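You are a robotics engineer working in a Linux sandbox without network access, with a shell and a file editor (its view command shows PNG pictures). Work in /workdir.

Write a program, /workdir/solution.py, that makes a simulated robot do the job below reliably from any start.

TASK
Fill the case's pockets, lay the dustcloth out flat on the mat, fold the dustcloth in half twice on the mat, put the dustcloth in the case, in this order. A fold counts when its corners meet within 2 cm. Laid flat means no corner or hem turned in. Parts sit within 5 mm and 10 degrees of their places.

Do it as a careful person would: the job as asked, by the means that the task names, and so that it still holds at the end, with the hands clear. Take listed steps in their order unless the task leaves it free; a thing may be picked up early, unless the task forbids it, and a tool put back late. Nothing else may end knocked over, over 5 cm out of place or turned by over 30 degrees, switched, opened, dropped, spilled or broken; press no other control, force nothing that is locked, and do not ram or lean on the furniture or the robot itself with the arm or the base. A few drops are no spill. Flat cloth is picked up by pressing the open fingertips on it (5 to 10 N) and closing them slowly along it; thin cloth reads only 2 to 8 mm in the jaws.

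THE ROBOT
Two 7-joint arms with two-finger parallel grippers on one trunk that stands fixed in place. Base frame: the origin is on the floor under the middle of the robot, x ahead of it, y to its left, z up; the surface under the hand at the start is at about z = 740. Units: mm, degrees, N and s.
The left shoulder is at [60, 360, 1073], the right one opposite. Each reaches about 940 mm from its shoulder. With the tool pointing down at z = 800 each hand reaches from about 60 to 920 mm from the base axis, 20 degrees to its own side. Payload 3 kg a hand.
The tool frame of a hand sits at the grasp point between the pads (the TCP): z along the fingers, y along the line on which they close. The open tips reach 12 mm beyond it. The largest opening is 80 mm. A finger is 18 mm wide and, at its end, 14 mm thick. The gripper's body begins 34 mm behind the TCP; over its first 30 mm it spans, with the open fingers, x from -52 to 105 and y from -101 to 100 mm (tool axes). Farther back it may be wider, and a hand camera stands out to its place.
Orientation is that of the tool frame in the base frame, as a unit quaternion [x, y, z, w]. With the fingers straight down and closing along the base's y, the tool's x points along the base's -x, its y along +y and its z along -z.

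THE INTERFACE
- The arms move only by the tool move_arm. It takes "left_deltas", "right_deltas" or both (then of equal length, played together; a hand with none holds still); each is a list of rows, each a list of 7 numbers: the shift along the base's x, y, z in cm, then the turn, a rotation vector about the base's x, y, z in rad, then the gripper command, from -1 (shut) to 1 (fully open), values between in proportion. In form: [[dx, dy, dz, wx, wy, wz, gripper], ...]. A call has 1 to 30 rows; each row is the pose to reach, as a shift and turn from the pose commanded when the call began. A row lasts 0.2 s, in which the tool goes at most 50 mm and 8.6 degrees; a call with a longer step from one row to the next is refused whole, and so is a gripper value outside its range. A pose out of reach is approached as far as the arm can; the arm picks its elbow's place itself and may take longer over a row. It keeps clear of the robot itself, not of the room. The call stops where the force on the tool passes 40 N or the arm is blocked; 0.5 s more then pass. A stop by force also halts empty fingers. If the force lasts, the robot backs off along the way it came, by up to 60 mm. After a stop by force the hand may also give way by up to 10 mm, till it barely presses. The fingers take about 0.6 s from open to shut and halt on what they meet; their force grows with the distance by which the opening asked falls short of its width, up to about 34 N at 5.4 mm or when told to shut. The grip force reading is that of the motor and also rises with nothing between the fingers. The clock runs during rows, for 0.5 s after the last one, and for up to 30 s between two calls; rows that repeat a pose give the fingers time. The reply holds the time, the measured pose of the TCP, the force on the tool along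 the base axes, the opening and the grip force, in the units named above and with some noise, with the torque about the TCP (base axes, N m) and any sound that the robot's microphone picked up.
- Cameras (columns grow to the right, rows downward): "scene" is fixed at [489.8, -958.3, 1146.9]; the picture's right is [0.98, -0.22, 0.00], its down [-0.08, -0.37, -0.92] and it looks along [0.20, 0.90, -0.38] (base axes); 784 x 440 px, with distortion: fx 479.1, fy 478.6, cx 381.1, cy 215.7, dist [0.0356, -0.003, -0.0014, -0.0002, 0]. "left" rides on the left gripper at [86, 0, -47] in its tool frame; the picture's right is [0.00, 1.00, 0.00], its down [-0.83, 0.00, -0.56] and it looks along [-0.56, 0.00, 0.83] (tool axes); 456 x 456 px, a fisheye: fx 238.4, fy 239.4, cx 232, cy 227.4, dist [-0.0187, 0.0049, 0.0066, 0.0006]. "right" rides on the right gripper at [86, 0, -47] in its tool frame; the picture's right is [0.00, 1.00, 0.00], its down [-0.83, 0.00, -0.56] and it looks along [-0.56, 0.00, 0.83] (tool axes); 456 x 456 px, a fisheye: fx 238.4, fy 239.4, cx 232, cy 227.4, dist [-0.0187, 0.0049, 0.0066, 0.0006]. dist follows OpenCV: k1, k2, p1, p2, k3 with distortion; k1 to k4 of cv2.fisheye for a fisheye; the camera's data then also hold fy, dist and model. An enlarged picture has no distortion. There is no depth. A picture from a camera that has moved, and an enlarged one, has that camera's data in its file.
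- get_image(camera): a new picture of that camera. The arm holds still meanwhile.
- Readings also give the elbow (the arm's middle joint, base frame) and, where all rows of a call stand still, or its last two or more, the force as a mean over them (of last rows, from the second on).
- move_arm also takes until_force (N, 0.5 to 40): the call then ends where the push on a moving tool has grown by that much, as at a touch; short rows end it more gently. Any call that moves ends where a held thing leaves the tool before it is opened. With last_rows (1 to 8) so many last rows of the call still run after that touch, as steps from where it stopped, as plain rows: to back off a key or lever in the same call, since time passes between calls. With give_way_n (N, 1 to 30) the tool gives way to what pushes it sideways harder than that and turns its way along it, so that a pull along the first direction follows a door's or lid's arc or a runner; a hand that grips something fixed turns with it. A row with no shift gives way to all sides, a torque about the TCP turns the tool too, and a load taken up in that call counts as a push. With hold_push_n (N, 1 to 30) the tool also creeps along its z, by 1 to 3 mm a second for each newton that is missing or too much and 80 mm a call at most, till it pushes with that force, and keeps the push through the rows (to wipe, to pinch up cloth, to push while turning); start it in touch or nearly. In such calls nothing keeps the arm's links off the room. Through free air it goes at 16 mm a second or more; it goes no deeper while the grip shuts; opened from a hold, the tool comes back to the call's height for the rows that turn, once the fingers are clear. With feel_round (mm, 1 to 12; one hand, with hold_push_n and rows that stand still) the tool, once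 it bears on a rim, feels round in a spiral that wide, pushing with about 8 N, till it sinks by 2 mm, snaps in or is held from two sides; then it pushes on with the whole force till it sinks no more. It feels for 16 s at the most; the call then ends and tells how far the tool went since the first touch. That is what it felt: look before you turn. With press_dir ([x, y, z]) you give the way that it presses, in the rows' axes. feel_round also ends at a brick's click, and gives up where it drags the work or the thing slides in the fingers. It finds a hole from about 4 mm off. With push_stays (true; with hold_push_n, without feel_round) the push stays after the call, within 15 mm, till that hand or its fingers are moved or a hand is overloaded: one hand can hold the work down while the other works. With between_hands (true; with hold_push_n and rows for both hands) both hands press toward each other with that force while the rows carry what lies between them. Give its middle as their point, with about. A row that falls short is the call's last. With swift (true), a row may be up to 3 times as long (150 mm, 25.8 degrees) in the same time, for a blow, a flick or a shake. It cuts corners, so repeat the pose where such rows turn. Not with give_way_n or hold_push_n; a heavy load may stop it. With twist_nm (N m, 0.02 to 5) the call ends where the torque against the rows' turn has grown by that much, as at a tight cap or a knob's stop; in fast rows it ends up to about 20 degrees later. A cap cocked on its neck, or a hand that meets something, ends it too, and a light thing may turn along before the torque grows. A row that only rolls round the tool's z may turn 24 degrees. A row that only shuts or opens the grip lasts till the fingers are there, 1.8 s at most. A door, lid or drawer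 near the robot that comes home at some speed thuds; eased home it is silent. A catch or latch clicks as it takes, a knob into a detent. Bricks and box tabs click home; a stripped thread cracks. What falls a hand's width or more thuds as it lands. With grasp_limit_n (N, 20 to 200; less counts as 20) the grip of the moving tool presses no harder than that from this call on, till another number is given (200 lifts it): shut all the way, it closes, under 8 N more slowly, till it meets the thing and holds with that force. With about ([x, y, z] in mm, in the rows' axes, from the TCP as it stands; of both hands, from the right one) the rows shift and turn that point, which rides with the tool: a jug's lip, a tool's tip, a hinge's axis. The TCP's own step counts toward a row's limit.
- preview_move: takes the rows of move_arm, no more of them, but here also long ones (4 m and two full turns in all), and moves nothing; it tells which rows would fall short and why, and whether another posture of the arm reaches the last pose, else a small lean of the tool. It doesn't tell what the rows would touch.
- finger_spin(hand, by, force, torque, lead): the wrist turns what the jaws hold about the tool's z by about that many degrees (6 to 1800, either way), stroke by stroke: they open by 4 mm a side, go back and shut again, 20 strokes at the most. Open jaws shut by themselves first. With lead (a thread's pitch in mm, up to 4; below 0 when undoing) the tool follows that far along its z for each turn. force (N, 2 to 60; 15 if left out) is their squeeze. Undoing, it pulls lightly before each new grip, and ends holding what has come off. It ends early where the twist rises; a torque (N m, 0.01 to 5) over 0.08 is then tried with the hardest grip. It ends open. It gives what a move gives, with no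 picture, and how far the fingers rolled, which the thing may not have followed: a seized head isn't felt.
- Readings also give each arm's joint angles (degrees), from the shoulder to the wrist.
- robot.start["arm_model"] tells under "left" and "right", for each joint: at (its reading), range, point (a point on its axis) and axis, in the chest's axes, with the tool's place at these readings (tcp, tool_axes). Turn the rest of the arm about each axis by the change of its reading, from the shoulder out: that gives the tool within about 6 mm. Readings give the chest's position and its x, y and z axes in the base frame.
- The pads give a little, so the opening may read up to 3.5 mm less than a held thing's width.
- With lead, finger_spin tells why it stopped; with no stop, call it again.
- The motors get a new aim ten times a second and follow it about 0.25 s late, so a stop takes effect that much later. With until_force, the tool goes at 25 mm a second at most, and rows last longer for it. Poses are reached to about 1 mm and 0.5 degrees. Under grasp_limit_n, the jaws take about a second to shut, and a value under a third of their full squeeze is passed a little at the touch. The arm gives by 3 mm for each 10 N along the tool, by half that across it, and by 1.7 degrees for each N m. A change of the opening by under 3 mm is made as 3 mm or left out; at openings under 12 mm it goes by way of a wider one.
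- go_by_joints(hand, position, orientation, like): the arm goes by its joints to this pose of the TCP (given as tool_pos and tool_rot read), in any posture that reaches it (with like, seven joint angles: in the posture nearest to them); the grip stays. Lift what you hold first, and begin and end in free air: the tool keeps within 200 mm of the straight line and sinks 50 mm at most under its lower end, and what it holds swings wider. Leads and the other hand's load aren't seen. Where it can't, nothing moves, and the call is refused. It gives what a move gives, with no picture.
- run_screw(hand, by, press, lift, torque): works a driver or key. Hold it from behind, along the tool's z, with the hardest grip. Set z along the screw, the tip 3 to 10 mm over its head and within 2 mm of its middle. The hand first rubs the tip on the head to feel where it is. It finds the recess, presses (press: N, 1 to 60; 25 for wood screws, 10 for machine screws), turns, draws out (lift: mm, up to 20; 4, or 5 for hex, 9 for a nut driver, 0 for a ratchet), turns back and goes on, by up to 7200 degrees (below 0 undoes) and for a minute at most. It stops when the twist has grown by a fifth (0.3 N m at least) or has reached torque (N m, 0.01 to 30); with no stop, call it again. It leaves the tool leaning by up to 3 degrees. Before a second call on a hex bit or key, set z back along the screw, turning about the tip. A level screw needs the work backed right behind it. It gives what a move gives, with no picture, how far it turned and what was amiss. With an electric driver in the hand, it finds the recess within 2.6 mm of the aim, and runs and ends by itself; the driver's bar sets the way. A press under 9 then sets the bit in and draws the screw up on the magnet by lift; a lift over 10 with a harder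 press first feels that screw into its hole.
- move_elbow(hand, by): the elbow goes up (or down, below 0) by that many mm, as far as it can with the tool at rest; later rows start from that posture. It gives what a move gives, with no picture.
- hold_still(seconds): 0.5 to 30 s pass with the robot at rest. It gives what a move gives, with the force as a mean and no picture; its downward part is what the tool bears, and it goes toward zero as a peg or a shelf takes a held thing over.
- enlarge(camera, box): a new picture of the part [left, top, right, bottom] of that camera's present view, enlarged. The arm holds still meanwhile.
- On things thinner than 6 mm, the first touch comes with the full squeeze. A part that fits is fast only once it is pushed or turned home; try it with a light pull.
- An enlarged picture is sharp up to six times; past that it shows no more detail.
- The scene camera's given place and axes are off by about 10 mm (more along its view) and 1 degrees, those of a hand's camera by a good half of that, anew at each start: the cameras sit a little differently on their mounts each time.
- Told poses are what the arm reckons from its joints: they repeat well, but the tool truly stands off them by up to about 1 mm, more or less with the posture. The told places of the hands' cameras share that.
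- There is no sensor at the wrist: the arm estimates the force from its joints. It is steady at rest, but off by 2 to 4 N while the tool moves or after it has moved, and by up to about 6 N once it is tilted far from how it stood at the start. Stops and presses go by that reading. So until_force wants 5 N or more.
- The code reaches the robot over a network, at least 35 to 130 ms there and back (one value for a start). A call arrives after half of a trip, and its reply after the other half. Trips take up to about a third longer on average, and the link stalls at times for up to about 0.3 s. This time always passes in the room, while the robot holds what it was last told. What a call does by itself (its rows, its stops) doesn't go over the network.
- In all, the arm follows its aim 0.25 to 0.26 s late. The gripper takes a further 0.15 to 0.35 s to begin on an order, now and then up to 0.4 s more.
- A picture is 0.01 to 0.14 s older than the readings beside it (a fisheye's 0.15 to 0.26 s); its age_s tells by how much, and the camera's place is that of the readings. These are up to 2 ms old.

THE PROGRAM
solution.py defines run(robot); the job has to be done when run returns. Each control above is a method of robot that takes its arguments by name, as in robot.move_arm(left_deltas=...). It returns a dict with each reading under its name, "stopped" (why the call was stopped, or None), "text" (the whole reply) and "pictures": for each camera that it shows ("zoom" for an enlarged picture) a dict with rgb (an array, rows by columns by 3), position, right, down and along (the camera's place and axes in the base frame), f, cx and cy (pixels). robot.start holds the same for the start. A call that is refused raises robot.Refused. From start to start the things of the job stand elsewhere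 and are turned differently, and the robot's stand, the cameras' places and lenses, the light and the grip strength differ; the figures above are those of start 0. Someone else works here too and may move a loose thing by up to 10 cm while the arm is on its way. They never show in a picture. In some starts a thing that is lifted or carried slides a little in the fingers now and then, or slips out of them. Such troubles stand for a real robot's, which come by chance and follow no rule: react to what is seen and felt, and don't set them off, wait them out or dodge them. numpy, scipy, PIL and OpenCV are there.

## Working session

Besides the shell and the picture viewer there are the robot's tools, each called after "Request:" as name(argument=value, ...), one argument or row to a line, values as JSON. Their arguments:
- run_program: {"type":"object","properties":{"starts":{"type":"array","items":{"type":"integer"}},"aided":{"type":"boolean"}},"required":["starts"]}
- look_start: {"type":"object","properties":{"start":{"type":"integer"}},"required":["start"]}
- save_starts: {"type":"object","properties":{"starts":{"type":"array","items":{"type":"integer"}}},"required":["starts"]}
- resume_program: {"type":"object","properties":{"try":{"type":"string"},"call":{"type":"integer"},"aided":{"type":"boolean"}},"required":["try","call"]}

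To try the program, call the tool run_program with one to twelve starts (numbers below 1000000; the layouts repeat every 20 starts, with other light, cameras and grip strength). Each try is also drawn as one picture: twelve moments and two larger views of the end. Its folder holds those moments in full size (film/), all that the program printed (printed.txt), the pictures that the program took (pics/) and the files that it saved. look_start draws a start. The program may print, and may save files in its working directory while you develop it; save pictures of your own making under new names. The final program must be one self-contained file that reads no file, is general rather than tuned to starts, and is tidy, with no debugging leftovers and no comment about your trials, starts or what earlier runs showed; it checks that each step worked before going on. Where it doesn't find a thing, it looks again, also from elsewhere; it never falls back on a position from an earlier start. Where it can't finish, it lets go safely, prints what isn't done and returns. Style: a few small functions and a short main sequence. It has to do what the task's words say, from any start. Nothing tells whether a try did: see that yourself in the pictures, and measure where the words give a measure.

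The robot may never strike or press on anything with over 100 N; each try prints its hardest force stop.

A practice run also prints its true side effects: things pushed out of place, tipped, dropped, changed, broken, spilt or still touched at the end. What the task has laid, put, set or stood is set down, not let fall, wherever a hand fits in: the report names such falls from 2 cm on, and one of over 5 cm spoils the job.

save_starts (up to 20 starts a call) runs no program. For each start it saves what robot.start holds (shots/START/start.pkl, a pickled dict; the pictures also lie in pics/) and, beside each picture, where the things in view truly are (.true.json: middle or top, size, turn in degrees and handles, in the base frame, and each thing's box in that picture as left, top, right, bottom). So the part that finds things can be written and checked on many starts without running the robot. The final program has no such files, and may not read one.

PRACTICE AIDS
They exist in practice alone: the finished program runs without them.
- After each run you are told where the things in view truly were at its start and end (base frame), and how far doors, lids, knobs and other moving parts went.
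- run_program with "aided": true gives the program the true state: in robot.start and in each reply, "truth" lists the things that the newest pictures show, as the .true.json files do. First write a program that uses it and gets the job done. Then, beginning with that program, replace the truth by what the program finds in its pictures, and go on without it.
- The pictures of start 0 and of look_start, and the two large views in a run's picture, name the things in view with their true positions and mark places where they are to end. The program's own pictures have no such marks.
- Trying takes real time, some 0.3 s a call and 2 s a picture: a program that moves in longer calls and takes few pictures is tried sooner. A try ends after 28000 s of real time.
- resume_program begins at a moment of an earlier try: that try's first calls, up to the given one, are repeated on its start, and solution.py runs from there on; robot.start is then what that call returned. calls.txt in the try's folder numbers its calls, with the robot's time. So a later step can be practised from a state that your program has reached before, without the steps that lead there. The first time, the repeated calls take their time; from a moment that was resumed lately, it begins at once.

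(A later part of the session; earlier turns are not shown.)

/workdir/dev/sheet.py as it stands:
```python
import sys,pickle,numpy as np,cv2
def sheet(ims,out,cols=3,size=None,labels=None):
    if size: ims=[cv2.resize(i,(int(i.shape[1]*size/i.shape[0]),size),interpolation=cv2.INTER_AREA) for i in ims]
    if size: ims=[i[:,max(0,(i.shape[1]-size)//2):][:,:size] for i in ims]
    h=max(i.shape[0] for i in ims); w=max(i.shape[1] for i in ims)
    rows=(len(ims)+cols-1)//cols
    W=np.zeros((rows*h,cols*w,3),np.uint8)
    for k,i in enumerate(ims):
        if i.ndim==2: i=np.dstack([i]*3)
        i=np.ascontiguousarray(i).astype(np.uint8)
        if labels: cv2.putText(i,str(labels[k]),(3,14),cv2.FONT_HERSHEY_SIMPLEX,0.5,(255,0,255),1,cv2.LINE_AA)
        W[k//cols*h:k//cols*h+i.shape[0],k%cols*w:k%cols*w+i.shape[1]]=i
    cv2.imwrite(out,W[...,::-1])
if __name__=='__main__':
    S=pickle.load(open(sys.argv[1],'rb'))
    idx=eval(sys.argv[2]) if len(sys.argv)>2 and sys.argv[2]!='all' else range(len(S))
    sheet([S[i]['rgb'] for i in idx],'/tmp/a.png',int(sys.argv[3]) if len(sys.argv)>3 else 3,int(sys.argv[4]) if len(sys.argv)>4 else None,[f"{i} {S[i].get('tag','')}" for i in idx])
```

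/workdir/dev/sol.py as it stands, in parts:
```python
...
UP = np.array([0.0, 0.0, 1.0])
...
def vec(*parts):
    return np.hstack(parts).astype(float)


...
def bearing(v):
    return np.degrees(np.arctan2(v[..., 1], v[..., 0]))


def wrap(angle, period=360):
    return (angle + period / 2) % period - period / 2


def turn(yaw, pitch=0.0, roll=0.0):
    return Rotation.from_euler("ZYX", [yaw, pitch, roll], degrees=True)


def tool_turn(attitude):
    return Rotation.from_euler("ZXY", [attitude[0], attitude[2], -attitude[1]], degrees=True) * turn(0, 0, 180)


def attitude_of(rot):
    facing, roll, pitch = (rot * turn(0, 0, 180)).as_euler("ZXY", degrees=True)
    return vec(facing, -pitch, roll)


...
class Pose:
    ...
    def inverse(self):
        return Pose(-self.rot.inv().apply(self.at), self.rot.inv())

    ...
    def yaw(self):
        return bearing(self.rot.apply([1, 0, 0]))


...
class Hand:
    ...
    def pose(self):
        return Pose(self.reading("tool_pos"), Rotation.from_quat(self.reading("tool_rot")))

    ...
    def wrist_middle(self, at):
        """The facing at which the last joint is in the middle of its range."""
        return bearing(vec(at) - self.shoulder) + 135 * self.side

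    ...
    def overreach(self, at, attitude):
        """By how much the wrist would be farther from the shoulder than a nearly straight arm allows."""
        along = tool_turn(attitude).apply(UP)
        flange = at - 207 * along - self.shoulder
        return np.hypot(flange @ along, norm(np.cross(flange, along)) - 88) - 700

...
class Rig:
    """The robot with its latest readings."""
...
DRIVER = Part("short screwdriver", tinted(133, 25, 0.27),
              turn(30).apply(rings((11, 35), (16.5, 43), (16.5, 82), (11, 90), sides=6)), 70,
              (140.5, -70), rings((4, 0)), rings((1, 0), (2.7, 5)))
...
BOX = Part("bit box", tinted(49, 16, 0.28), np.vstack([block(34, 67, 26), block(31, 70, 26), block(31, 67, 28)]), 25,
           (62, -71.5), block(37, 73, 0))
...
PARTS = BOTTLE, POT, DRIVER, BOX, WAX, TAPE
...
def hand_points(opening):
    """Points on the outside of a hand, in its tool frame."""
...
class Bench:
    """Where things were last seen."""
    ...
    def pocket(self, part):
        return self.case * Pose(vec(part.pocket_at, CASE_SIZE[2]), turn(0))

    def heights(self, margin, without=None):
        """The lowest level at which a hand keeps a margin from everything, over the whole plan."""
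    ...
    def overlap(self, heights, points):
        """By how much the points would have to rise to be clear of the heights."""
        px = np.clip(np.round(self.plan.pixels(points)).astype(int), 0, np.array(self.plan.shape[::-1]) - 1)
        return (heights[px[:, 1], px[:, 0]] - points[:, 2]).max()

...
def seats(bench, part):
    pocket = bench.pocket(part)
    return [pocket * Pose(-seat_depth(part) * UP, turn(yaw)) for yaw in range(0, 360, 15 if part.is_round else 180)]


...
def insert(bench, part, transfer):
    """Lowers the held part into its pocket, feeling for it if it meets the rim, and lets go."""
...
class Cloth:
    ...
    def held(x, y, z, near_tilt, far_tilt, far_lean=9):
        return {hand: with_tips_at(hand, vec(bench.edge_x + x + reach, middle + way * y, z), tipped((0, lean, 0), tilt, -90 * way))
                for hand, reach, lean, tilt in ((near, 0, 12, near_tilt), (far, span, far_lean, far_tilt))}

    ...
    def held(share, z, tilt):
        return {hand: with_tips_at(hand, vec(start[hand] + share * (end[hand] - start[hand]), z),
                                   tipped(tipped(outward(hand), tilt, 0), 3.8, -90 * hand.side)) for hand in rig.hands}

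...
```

```bash
cd /workdir; ls shots/0 shots/0/pics; python3 - <<'E'
import json,glob
for n in range(20):
    T={}
    for f in glob.glob(f'shots/{n}/pics/*.true.json'):
        d=json.load(open(f))
        for t in (d if isinstance(d,list) else d.get('things',d)): T[t['name']]=t
    if n==0: print(T)
    print(n,' '.join(f"{k.split()[-1][:4]}({v.get('centre',v.get('top'))[0]:.0f},{v.get('centre',v.get('top'))[1]:.0f},{v.get('yaw_deg',v.get('turn',0))})" for k,v in sorted(T.items())))
E
```

```text
shots/0:
pics
start.pkl

shots/0/pics:
000_left.json
000_left.png
000_left.true.json
000_right.json
000_right.png
000_right.true.json
000_scene.json
000_scene.png
000_scene.true.json
{'grease pot': {'name': 'grease pot', 'centre': [825.0, -180.0, 763.0], 'size': [46.0, 46.0, 42.0], 'yaw': -66.0, 'tilt': 0, 'foot_top_z': [742.0, 784.0], 'box': [72, 258, 95, 283]}, 'thread lock bottle': {'name': 'thread lock bottle', 'centre': [665.0, -59.0, 782.0], 'size': [26.0, 26.0, 80.0], 'yaw': 81.0, 'tilt': 0, 'foot_top_z': [742.0, 822.0], 'box': [89, 207, 112, 236]}, 'tape roll': {'name': 'tape roll', 'centre': [706.0, 16.0, 754.0], 'size': [54.0, 54.0, 25.0], 'yaw': 122.0, 'tilt': 0, 'foot_top_z': [742.0, 767.0], 'box': [127, 217, 154, 246]}, 'wax stick': {'name': 'wax stick', 'centre': [729.0, -178.0, 773.0], 'size': [21.0, 21.0, 62.0], 'yaw': 35.0, 'tilt': 0, 'foot_top_z': [742.0, 804.0], 'box': [58, 233, 78, 256]}, 'bit box': {'name': 'bit box', 'centre': [864.0, -99.0, 756.0], 'size': [70.0, 34.0, 28.0], 'yaw': 4.0, 'tilt': 0, 'foot_top_z': [742.0, 770.0], 'box': [102, 268, 125, 295]}, 'short screwdriver': {'name': 'short screwdriver', 'centre': [653.0, -189.0, 756.0], 'size': [33.0, 29.0, 90.0], 'yaw': -157.0, 'tilt': 90, 'foot_top_z': [742.0, 771.0], 'box': [48, 199, 72, 219]},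 'dustcloth': {'name': 'dustcloth', 'centre': [688.0, 324.0, 758.0], 'corners': [[696.0, 211.0, 752.0], [797.0, 342.0, 745.0], [727.0, 460.0, 750.0], [596.0, 329.0, 741.0]], 'top_z': 801.0, 'own_corners': [[596.0, 329.0, 741.0], [684.0, 242.0, 741.0], [751.0, 237.0, 741.0], [733.0, 454.0, 741.0]], 'lies_open': 0.28, 'box': [233, 178, 345, 266]}, 'mat': {'name': 'mat', 'top': [745.0, -50.0, 742.0], 'size': [420.0, 360.0], 'yaw': -90.0}, 'case': {'name': 'case', 'top': [676.0, -410.0, 744.0], 'size': [240.0, 192.0], 'yaw': -90.0}, 'blue kit case': {'name': 'blue kit case', 'centre': [750.0, -410.0, 763.0], 'size': [250.0, 350.0, 46.0], 'yaw': -90.0, 'tilt': 0, 'foot_top_z': [740.0, 786.0], 'box': [-30, 174, 72, 297]}}
0 box(864,-99,0) case(750,-410,0) case(676,-410,0) dust(688,324,0) pot(825,-180,0) mat(745,-50,0) scre(653,-189,0) roll(706,16,0) bott(665,-59,0) stic(729,-178,0)
1 box(843,-47,0) case(676,-410,0) dust(698,334,0) pot(800,-145,0) mat(745,-50,0) scre(674,-93,0) roll(704,90,0) bott(725,-9,0) stic(707,-184,0)
2 box(802,19,0) case(750,-410,0) case(676,-410,0) dust(740,330,0) pot(569,-9,0) mat(745,-50,0) scre(641,-147,0) roll(686,84,0) bott(814,-138,0) stic(644,-12,0)
3 box(622,34,0) case(750,-410,0) case(676,-410,0) dust(698,352,0) pot(860,-196,0) mat(745,-50,0) scre(733,13,0) roll(772,-125,0) bott(654,113,0) stic(701,-183,0)
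4 box(664,-173,0) case(676,-410,0) dust(804,258,0) pot(625,47,0) mat(745,-50,0) scre(761,-34,0) roll(808,-160,0) bott(718,119,0) stic(802,55,0)
5 box(764,38,0) case(676,-410,0) dust(678,293,0) pot(825,-181,0) mat(745,-50,0) scre(652,-92,0) roll(739,-116,0) bott(814,-59,0) stic(650,56,0)
6 box(779,-149,0) case(750,-410,0) case(676,-410,0) dust(698,323,0) pot(594,-171,0) mat(745,-50,0) scre(686,-51,0) roll(693,76,0) bott(871,-150,0) stic(816,-7,0)
7 box(692,34,0) case(750,-410,0) case(676,-410,0) dust(719,287,0) pot(605,85,0) mat(745,-50,0) scre(667,-113,0) roll(810,33,0) bott(841,-214,0) stic(738,-208,0)
8 box(622,22,0) case(676,-410,0) dust(673,304,0) pot(755,-19,0) mat(745,-50,0) scre(652,-73,0) roll(712,-195,0) bott(830,-31,0) stic(779,-114,0)
9 box(800,-112,0) case(676,-410,0) dust(735,329,0) pot(786,94,0) mat(745,-50,0) scre(732,-17,0) roll(642,-82,0) bott(836,-185,0) stic(786,-198,0)
10 box(831,-87,0) case(750,-410,0) case(676,-410,0) dust(766,313,0) pot(737,-123,0) mat(745,-50,0) scre(704,10,0) roll(695,113,0) bott(734,-219,0) stic(631,34,0)
11 box(784,-101,0) case(750,-310,0) case(676,-310,0) dust(796,403,0) pot(776,33,0) mat(745,50,0) scre(687,9,0) roll(741,109,0) bott(861,14,0) stic(812,191,0)
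12 box(755,-14,0) case(750,-310,0) case(676,-310,0) dust(701,410,0) pot(727,166,0) mat(745,50,0) scre(621,51,0) roll(849,38,0) bott(637,-39,0) stic(774,-89,0)
13 box(781,79,0) case(750,-410,0) case(676,-410,0) dust(715,290,0) pot(825,-168,0) mat(745,-50,0) scre(731,-144,0) roll(693,4,0) bott(839,-81,0) stic(766,7,0)
14 box(721,-24,0) case(676,-410,0) dust(715,302,0) pot(832,-146,0) mat(745,-50,0) scre(629,-74,0) roll(662,-171,0) bott(784,-69,0) stic(758,-171,0)
15 box(752,-108,0) case(750,-410,0) case(676,-410,0) dust(793,322,0) pot(804,-217,0) mat(745,-50,0) scre(621,-176,0) roll(646,26,0) bott(782,105,0) stic(826,-140,0)
16 box(732,-62,0) case(750,-410,0) case(676,-410,0) dust(814,305,0) pot(765,-193,0) mat(745,-50,0) scre(627,-57,0) roll(635,-174,0) bott(660,95,0) stic(595,92,0)
17 box(693,-237,0) case(750,-410,0) case(676,-410,0) dust(767,323,0) pot(731,-80,0) mat(745,-50,0) scre(650,-53,0) roll(823,-89,0) bott(749,-147,0) stic(627,-169,0)
18 box(816,-78,0) case(750,-410,0) case(676,-410,0) dust(758,315,0) pot(839,-198,0) mat(745,-50,0) scre(671,-77,0) roll(727,-173,0) bott(723,110,0) stic(825,12,0)
19 box(636,165,0) case(676,-410,0) dust(755,326,0) pot(697,-166,0) mat(745,-50,0) scre(635,-70,0) roll(721,-29,0) bott(789,-208,0) stic(872,-144,0)
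```

```bash
cd /workdir; cat > dev/layouts.py <<'E'
import sys,json,glob,pickle; sys.path.insert(0,'/workdir/dev')
import numpy as np, sol
from sol import *
np.set_printoptions(suppress=True,linewidth=200,precision=1)
class FakeRobot:
    def __init__(s,start): s.start=start
def things(n):
    T={}
    for f in glob.glob(f'/workdir/shots/{n}/pics/*.true.json'):
        for t in json.load(open(f)): T[t['name']]=t
    return T
def bench_of(n):
    T=things(n); b=Bench(Rig(FakeRobot(pickle.load(open(f'/workdir/shots/{n}/start.pkl','rb')))))
    b.mat=Pose(vec(T['mat']['top']),turn(0)); b.case=Pose(vec(T['case']['top'][0]+74,T['case']['top'][1],740),turn(0)); b.edge_x,b.wall_y=530,b.mat.at[1]+574
    for p in PARTS:
        t=T[p.name]; c=vec(t['centre'])
        if p is DRIVER:
            rot=turn(t['yaw']-90,90); b.parts[p]=Pose(c-rot.apply([0,0,45]),rot); b.parts[p].at[2]+=742-b.parts[p](p.body)[:,2].min()
        else: b.parts[p]=Pose(vec(c[:2],742),turn(t['yaw']+90))
    return b
if __name__=='__main__':
    for n in range(20):
        b=bench_of(n); print(n,b.rig.right.shoulder,bearing(b.parts[DRIVER].rot.apply(-UP)).round(),b.parts[BOX].yaw.round(), things(n)['case']['yaw'], things(n)['mat']['yaw'])
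E
python3 dev/layouts.py
```

```text
Traceback (most recent call last):
  File "/workdir/dev/layouts.py", line 23, in <module>
    b=bench_of(n); print(n,b.rig.right.shoulder,bearing(b.parts[DRIVER].rot.apply(-UP)).round(),b.parts[BOX].yaw.round(), things(n)['case']['yaw'], things(n)['mat']['yaw'])
  File "/workdir/dev/layouts.py", line 13, in bench_of
    T=things(n); b=Bench(Rig(FakeRobot(pickle.load(open(f'/workdir/shots/{n}/start.pkl','rb')))))
  File "/workdir/dev/layouts.py", line 10, in things
    for t in json.load(open(f)): T[t['name']]=t
                                   ~^^^^^^^^
TypeError: string indices must be integers, not 'str'
```

```bash
cd /workdir; sed -i "s/for t in json.load(open(f)): T/d=json.load(open(f))\n        for t in (d if isinstance(d,list) else d['things']): T/" dev/layouts.py; python3 dev/layouts.py; python3 -c "
import json; d=json.load(open('/workdir/shots/0/pics/000_left.true.json')); print({k:v for k,v in d.items() if k!='things'})"
```

```text
0 [  60.1 -359.9 1072.8] -67.0 94.0 -90.0 -90.0
1 [  59.9 -360.1 1073. ] -31.0 -164.0 -90.0 -90.0
2 [  60. -360. 1073.] -50.0 134.0 -90.0 -90.0
3 [  60.  -359.9 1073.1] -92.0 -107.0 -90.0 -90.0
4 [  60.1 -360.  1072.9] -52.0 -174.0 -90.0 -90.0
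5 [  59.8 -360.  1073.1] -76.0 -105.0 -90.0 -90.0
6 [  59.9 -359.9 1072.9] -53.0 -4.0 -90.0 -90.0
7 [  60.  -360.1 1073. ] -85.0 -167.0 -90.0 -90.0
8 [  60.1 -360.  1073.1] -82.0 77.0 -90.0 -90.0
9 [  59.9 -360.1 1072.9] -85.0 -106.0 -90.0 -90.0
10 [  60.  -360.  1073.1] -66.0 83.0 -90.0 -90.0
11 [  59.7 -360.1 1073.1] -82.0 109.0 -90.0 -90.0
12 [  60.2 -360.1 1073. ] -74.0 -59.0 -90.0 -90.0
13 [  60. -360. 1073.] -54.0 63.0 -90.0 -90.0
14 [  60.  -359.9 1073.1] -76.0 -161.0 -90.0 -90.0
15 [  59.9 -360.  1073.1] -78.0 131.0 -90.0 -90.0
16 [  60.2 -360.2 1072.9] -82.0 42.0 -90.0 -90.0
17 [  59.9 -360.  1072.9] -91.0 61.0 -90.0 -90.0
18 [  60.  -360.1 1072.8] -96.0 169.0 -90.0 -90.0
19 [  60.  -360.  1072.9] -76.0 114.0 -90.0 -90.0
{'time_s': 0.0}
```

```bash
cd /workdir; cat > /tmp/d1.py <<'E'
import sys; sys.path.insert(0,'/workdir/dev')
from layouts import *
for n in (0,11):
  b=bench_of(n); R=b.rig.right; pose=b.parts[DRIVER]
  for p in PARTS:
    if p is not DRIVER: b.parts[p]=seats(b,p)[0]
  H=b.heights(6,without=DRIVER)
  for gh in (70,76):
   for up in (18,21):
    for g in (55,50,45,-15,-20):
        at=pose(gh*UP); at[2]=742+up
        f=bearing(pose.rot.apply(-UP))+(180 if g<0 else 0)
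        grip=Pose(at,tool_turn((f,g,0))); held=grip.inverse()*pose
        out=[]
        for yaw in range(0,360,10):
            t=b.pocket(DRIVER)*Pose(-35*UP,turn(yaw))*held.inverse(); a=attitude_of(t.rot)
            ov=b.overlap(H,t(hand_points(45))); re=R.overreach(t.at,a); w=wrap(a[0]-R.wrist_middle(t.at))
            if ov<16 and re<10 and abs(w)<160: out.append((round(a[0]),round(ov),round(re),round(w)))
        print(n,gh,up,g,'pick',round(b.overlap(H,grip(hand_points(55))),1),sorted(out))
E
python3 /tmp/d1.py
```

```text
0 70 18 55 pick 5.5 [(-180, 6, -41, -37), (-170, 6, -38, -27), (-160, 16, -32, -17), (-150, 6, -24, -7), (-140, -1, -12, 3), (-130, -19, 3, 13), (170, 14, -42, -47)]
0 70 18 50 pick 0.3 [(-180, 14, -47, -37), (-140, 8, -17, 3), (-130, -15, -1, 13)]
0 70 18 45 pick -2.2 [(-130, 5, -4, 13)]
0 70 18 -15 pick -3.1 []
0 70 18 -20 pick -2.6 []
0 70 21 55 pick 2.5 [(-180, 6, -44, -37), (-170, 6, -41, -27), (-160, 6, -35, -17), (-150, 6, -26, -6), (-140, -1, -14, 4), (-130, -19, 2, 14), (170, 7, -45, -47)]
0 70 21 50 pick -2.7 [(-180, 14, -50, -37), (-170, 14, -47, -27), (-150, 14, -32, -6), (-140, 8, -19, 4), (-130, -15, -2, 14), (170, 14, -51, -47)]
0 70 21 45 pick -5.2 [(-130, -8, -5, 14)]
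0 70 21 -15 pick -6.1 []
0 70 21 -20 pick -5.6 []
0 76 18 55 pick 5.5 [(-180, 0, -42, -37), (-170, 0, -39, -27), (-160, 10, -33, -17), (-150, 0, -25, -7), (-140, -7, -13, 3), (-130, -25, 2, 13), (160, 14, -42, -57), (170, 8, -43, -47)]
0 76 18 50 pick 0.3 [(-180, 8, -48, -37), (-140, 2, -18, 3), (-130, -21, -2, 13)]
0 76 18 45 pick -2.2 [(-140, 11, -22, 3), (-130, -1, -4, 13)]
0 76 18 -15 pick -3.1 []
0 76 18 -20 pick -2.6 [(-10, 14, -38, 133)]
0 76 21 55 pick 2.5 [(-180, 0, -45, -37), (-170, 0, -42, -27), (-160, 0, -36, -17), (-150, 0, -27, -6), (-140, -7, -14, 4), (-130, -25, 1, 14), (160, 14, -44, -57), (170, 1, -46, -47)]
0 76 21 50 pick -2.7 [(-180, 8, -51, -37), (-170, 8, -48, -27), (-150, 8, -33, -6), (-140, 2, -20, 4), (-130, -21, -3, 14), (160, 10, -50, -57), (170, 8, -52, -47)]
0 76 21 45 pick -5.2 [(-180, 15, -55, -37), (-140, 11, -24, 4), (-130, -14, -6, 14)]
0 76 21 -15 pick -6.1 []
0 76 21 -20 pick -5.6 []
11 70 18 55 pick 5.5 [(-180, 6, -50, -44), (-170, 6, -48, -34), (-160, 16, -44, -24), (-150, 6, -38, -13), (-140, -1, -28, -3), (-130, -19, -15, 7), (-120, -19, 0, 17), (170, 14, -49, -54)]
11 70 18 50 pick 0.3 [(-180, 14, -55, -44), (-140, 8, -34, -3), (-130, -3, -20, 7), (-120, -15, -3, 17)]
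11 70 18 45 pick -2.2 [(-130, 5, -24, 7), (-120, -8, -5, 17)]
11 70 18 -15 pick -3.1 []
11 70 18 -20 pick -2.6 []
11 70 21 55 pick 2.5 [(-180, 6, -53, -44), (-170, 6, -51, -34), (-160, 6, -47, -23), (-150, 6, -40, -13), (-140, -1, -30, -3), (-130, -19, -17, 7), (-120, -19, -1, 17), (170, 7, -52, -54)]
11 70 21 50 pick -2.7 [(-180, 14, -58, -44), (-170, 14, -57, -34), (-150, 14, -46, -13), (-140, 8, -36, -3), (-130, -15, -21, 7), (-120, -19, -4, 17), (170, 14, -58, -54)]
11 70 21 45 pick -5.2 [(-130, 5, -25, 7), (-120, -8, -6, 17)]
11 70 21 -15 pick -6.1 []
11 70 21 -20 pick -5.6 []
11 76 18 55 pick 5.5 [(-180, 0, -51, -44), (-170, 0, -49, -34), (-160, 10, -46, -24), (-150, 0, -39, -13), (-140, -7, -29, -3), (-130, -25, -16, 7), (-120, -25, 0, 17), (160, 14, -47, -64), (170, 8, -50, -54)]
11 76 18 50 pick 0.3 [(-180, 8, -57, -44), (-140, 2, -35, -3), (-130, -9, -21, 7), (-120, -21, -4, 17)]
11 76 18 45 pick -2.2 [(-140, 11, -39, -3), (-130, -1, -25, 7), (-120, -14, -6, 17)]
11 76 18 -15 pick -3.1 []
11 76 18 -20 pick -2.6 [(-10, 14, -53, 126)]
11 76 21 55 pick 2.5 [(-180, 0, -54, -44), (-170, 0, -52, -34), (-160, 0, -48, -23), (-150, 0, -41, -13), (-140, -7, -31, -3), (-130, -25, -18, 7), (-120, -25, -2, 17), (160, 14, -50, -64), (170, 1, -53, -54)]
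11 76 21 50 pick -2.7 [(-180, 8, -60, -44), (-170, 8, -58, -34), (-150, 8, -47, -13), (-140, 2, -37, -3), (-130, -21, -22, 7), (-120, -25, -5, 17), (160, 10, -56, -64), (170, 8, -59, -54)]
11 76 21 45 pick -5.2 [(-180, 15, -63, -44), (-140, 11, -41, -3), (-130, -1, -26, 7), (-120, -14, -7, 17)]
11 76 21 -15 pick -6.1 []
11 76 21 -20 pick -5.6 []
```

```bash
cd /workdir; python3 - <<'E'
import pickle,sys; sys.path.insert(0,'dev')
from sheet import sheet
S=pickle.load(open('runs/009_start2/shots.pkl','rb'))
A=[s for s in S if 62<=s['call']<=128]
print([s['call'] for s in A])
sheet([s['rgb'] for s in A[:20]],'/tmp/a.png',5,320,[s['call'] for s in A[:20]])
E
```

```text
[66, 69, 75, 78, 82, 87, 90, 93, 96, 99, 102, 105, 108, 114, 117, 121, 127]
```

View /tmp/a.png

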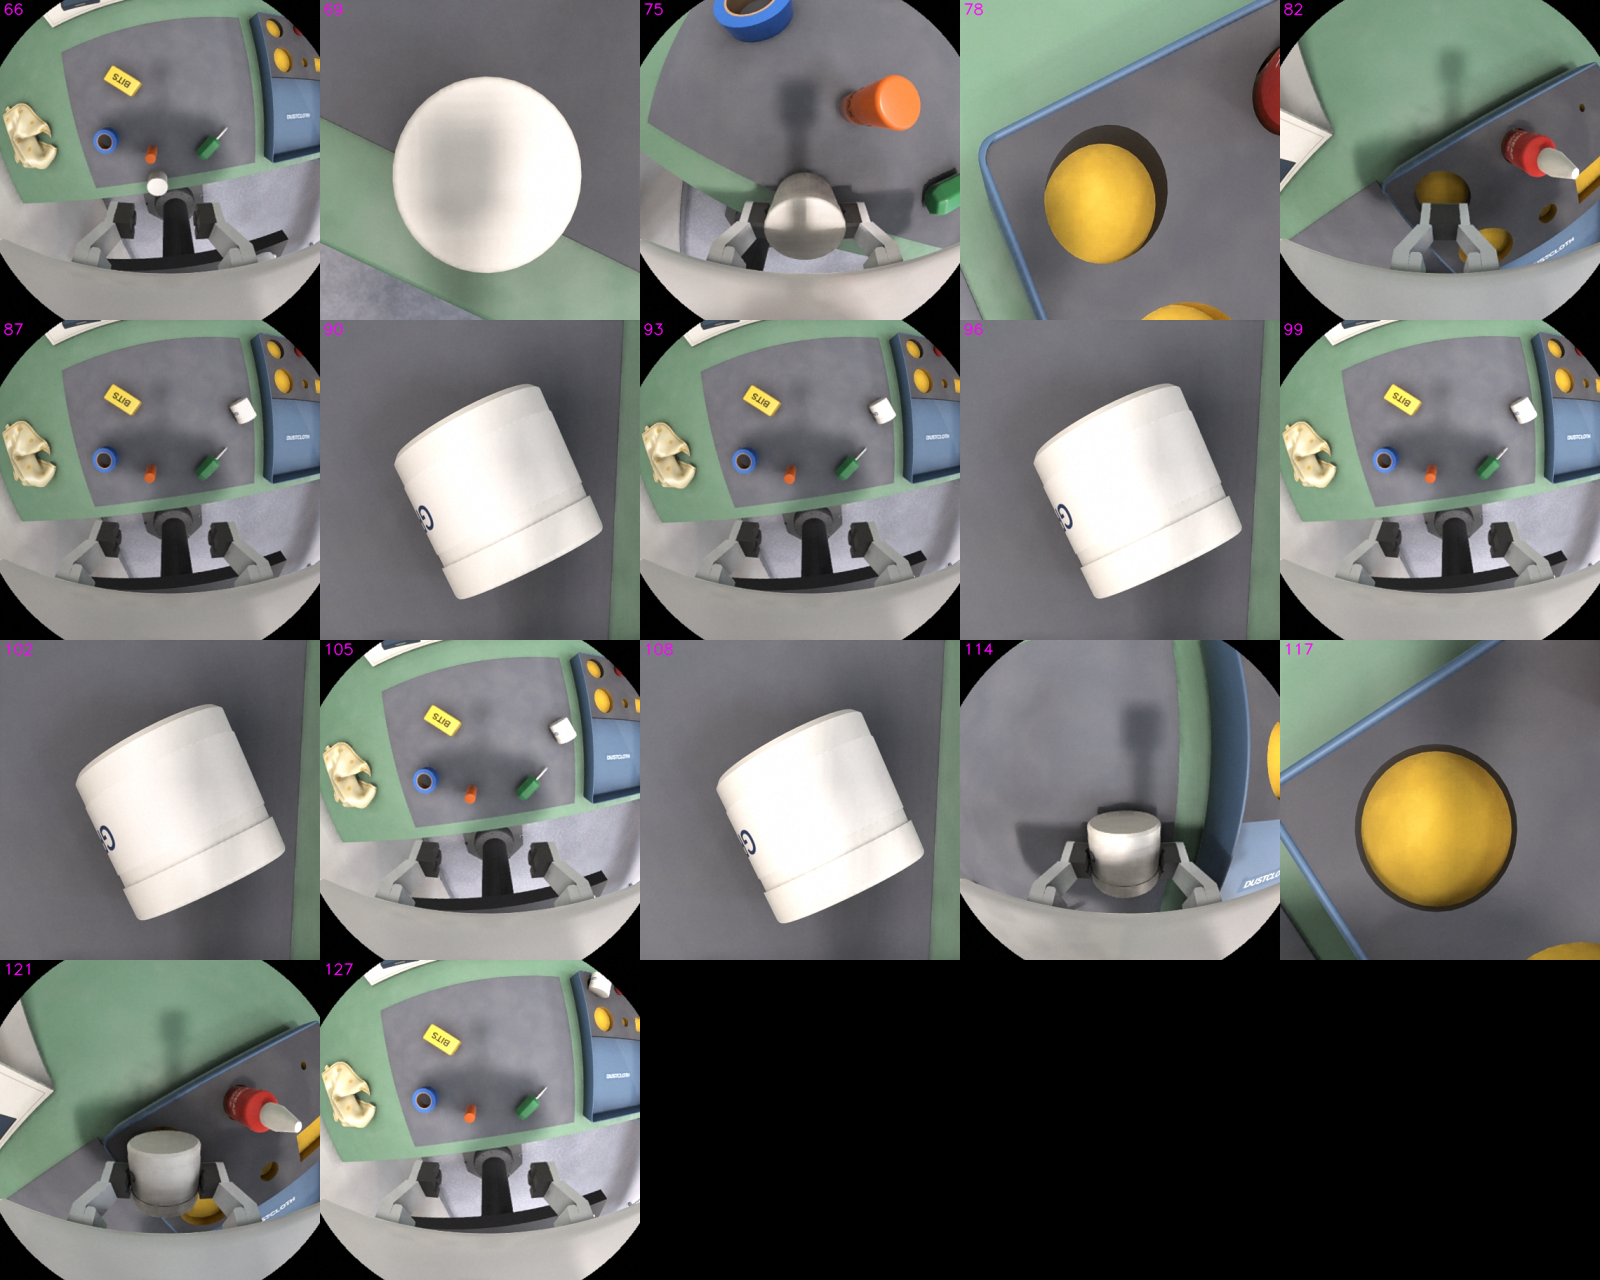

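```bash
cd /workdir; python3 - <<'E'
import pickle,sys; sys.path.insert(0,'dev')
from sheet import sheet
S=pickle.load(open('runs/009_start0/shots.pkl','rb'))
A=[s for s in S if 44<=s['call']]
A=[s for s in A if s['call'] in (44,50,56,60,94,100,104,128,134,141,150,156,159,163,172,178,185)] or A
print([s['call'] for s in S])
sheet([s['rgb'] for s in A[:20]],'/tmp/a.png',5,320,[s['call'] for s in A[:20]])
E
```

```text
[4, 5, 8, 9, 12, 13, 16, 17, 20, 21, 24, 25, 28, 29, 32, 33, 36, 37, 41, 44, 50, 53, 56, 60, 66, 69, 75, 78, 82, 88, 91, 94, 100, 104, 110, 113, 119, 125, 128, 134, 137, 141, 147, 150, 156, 159, 163, 169, 172, 178, 181, 185, 191]
```

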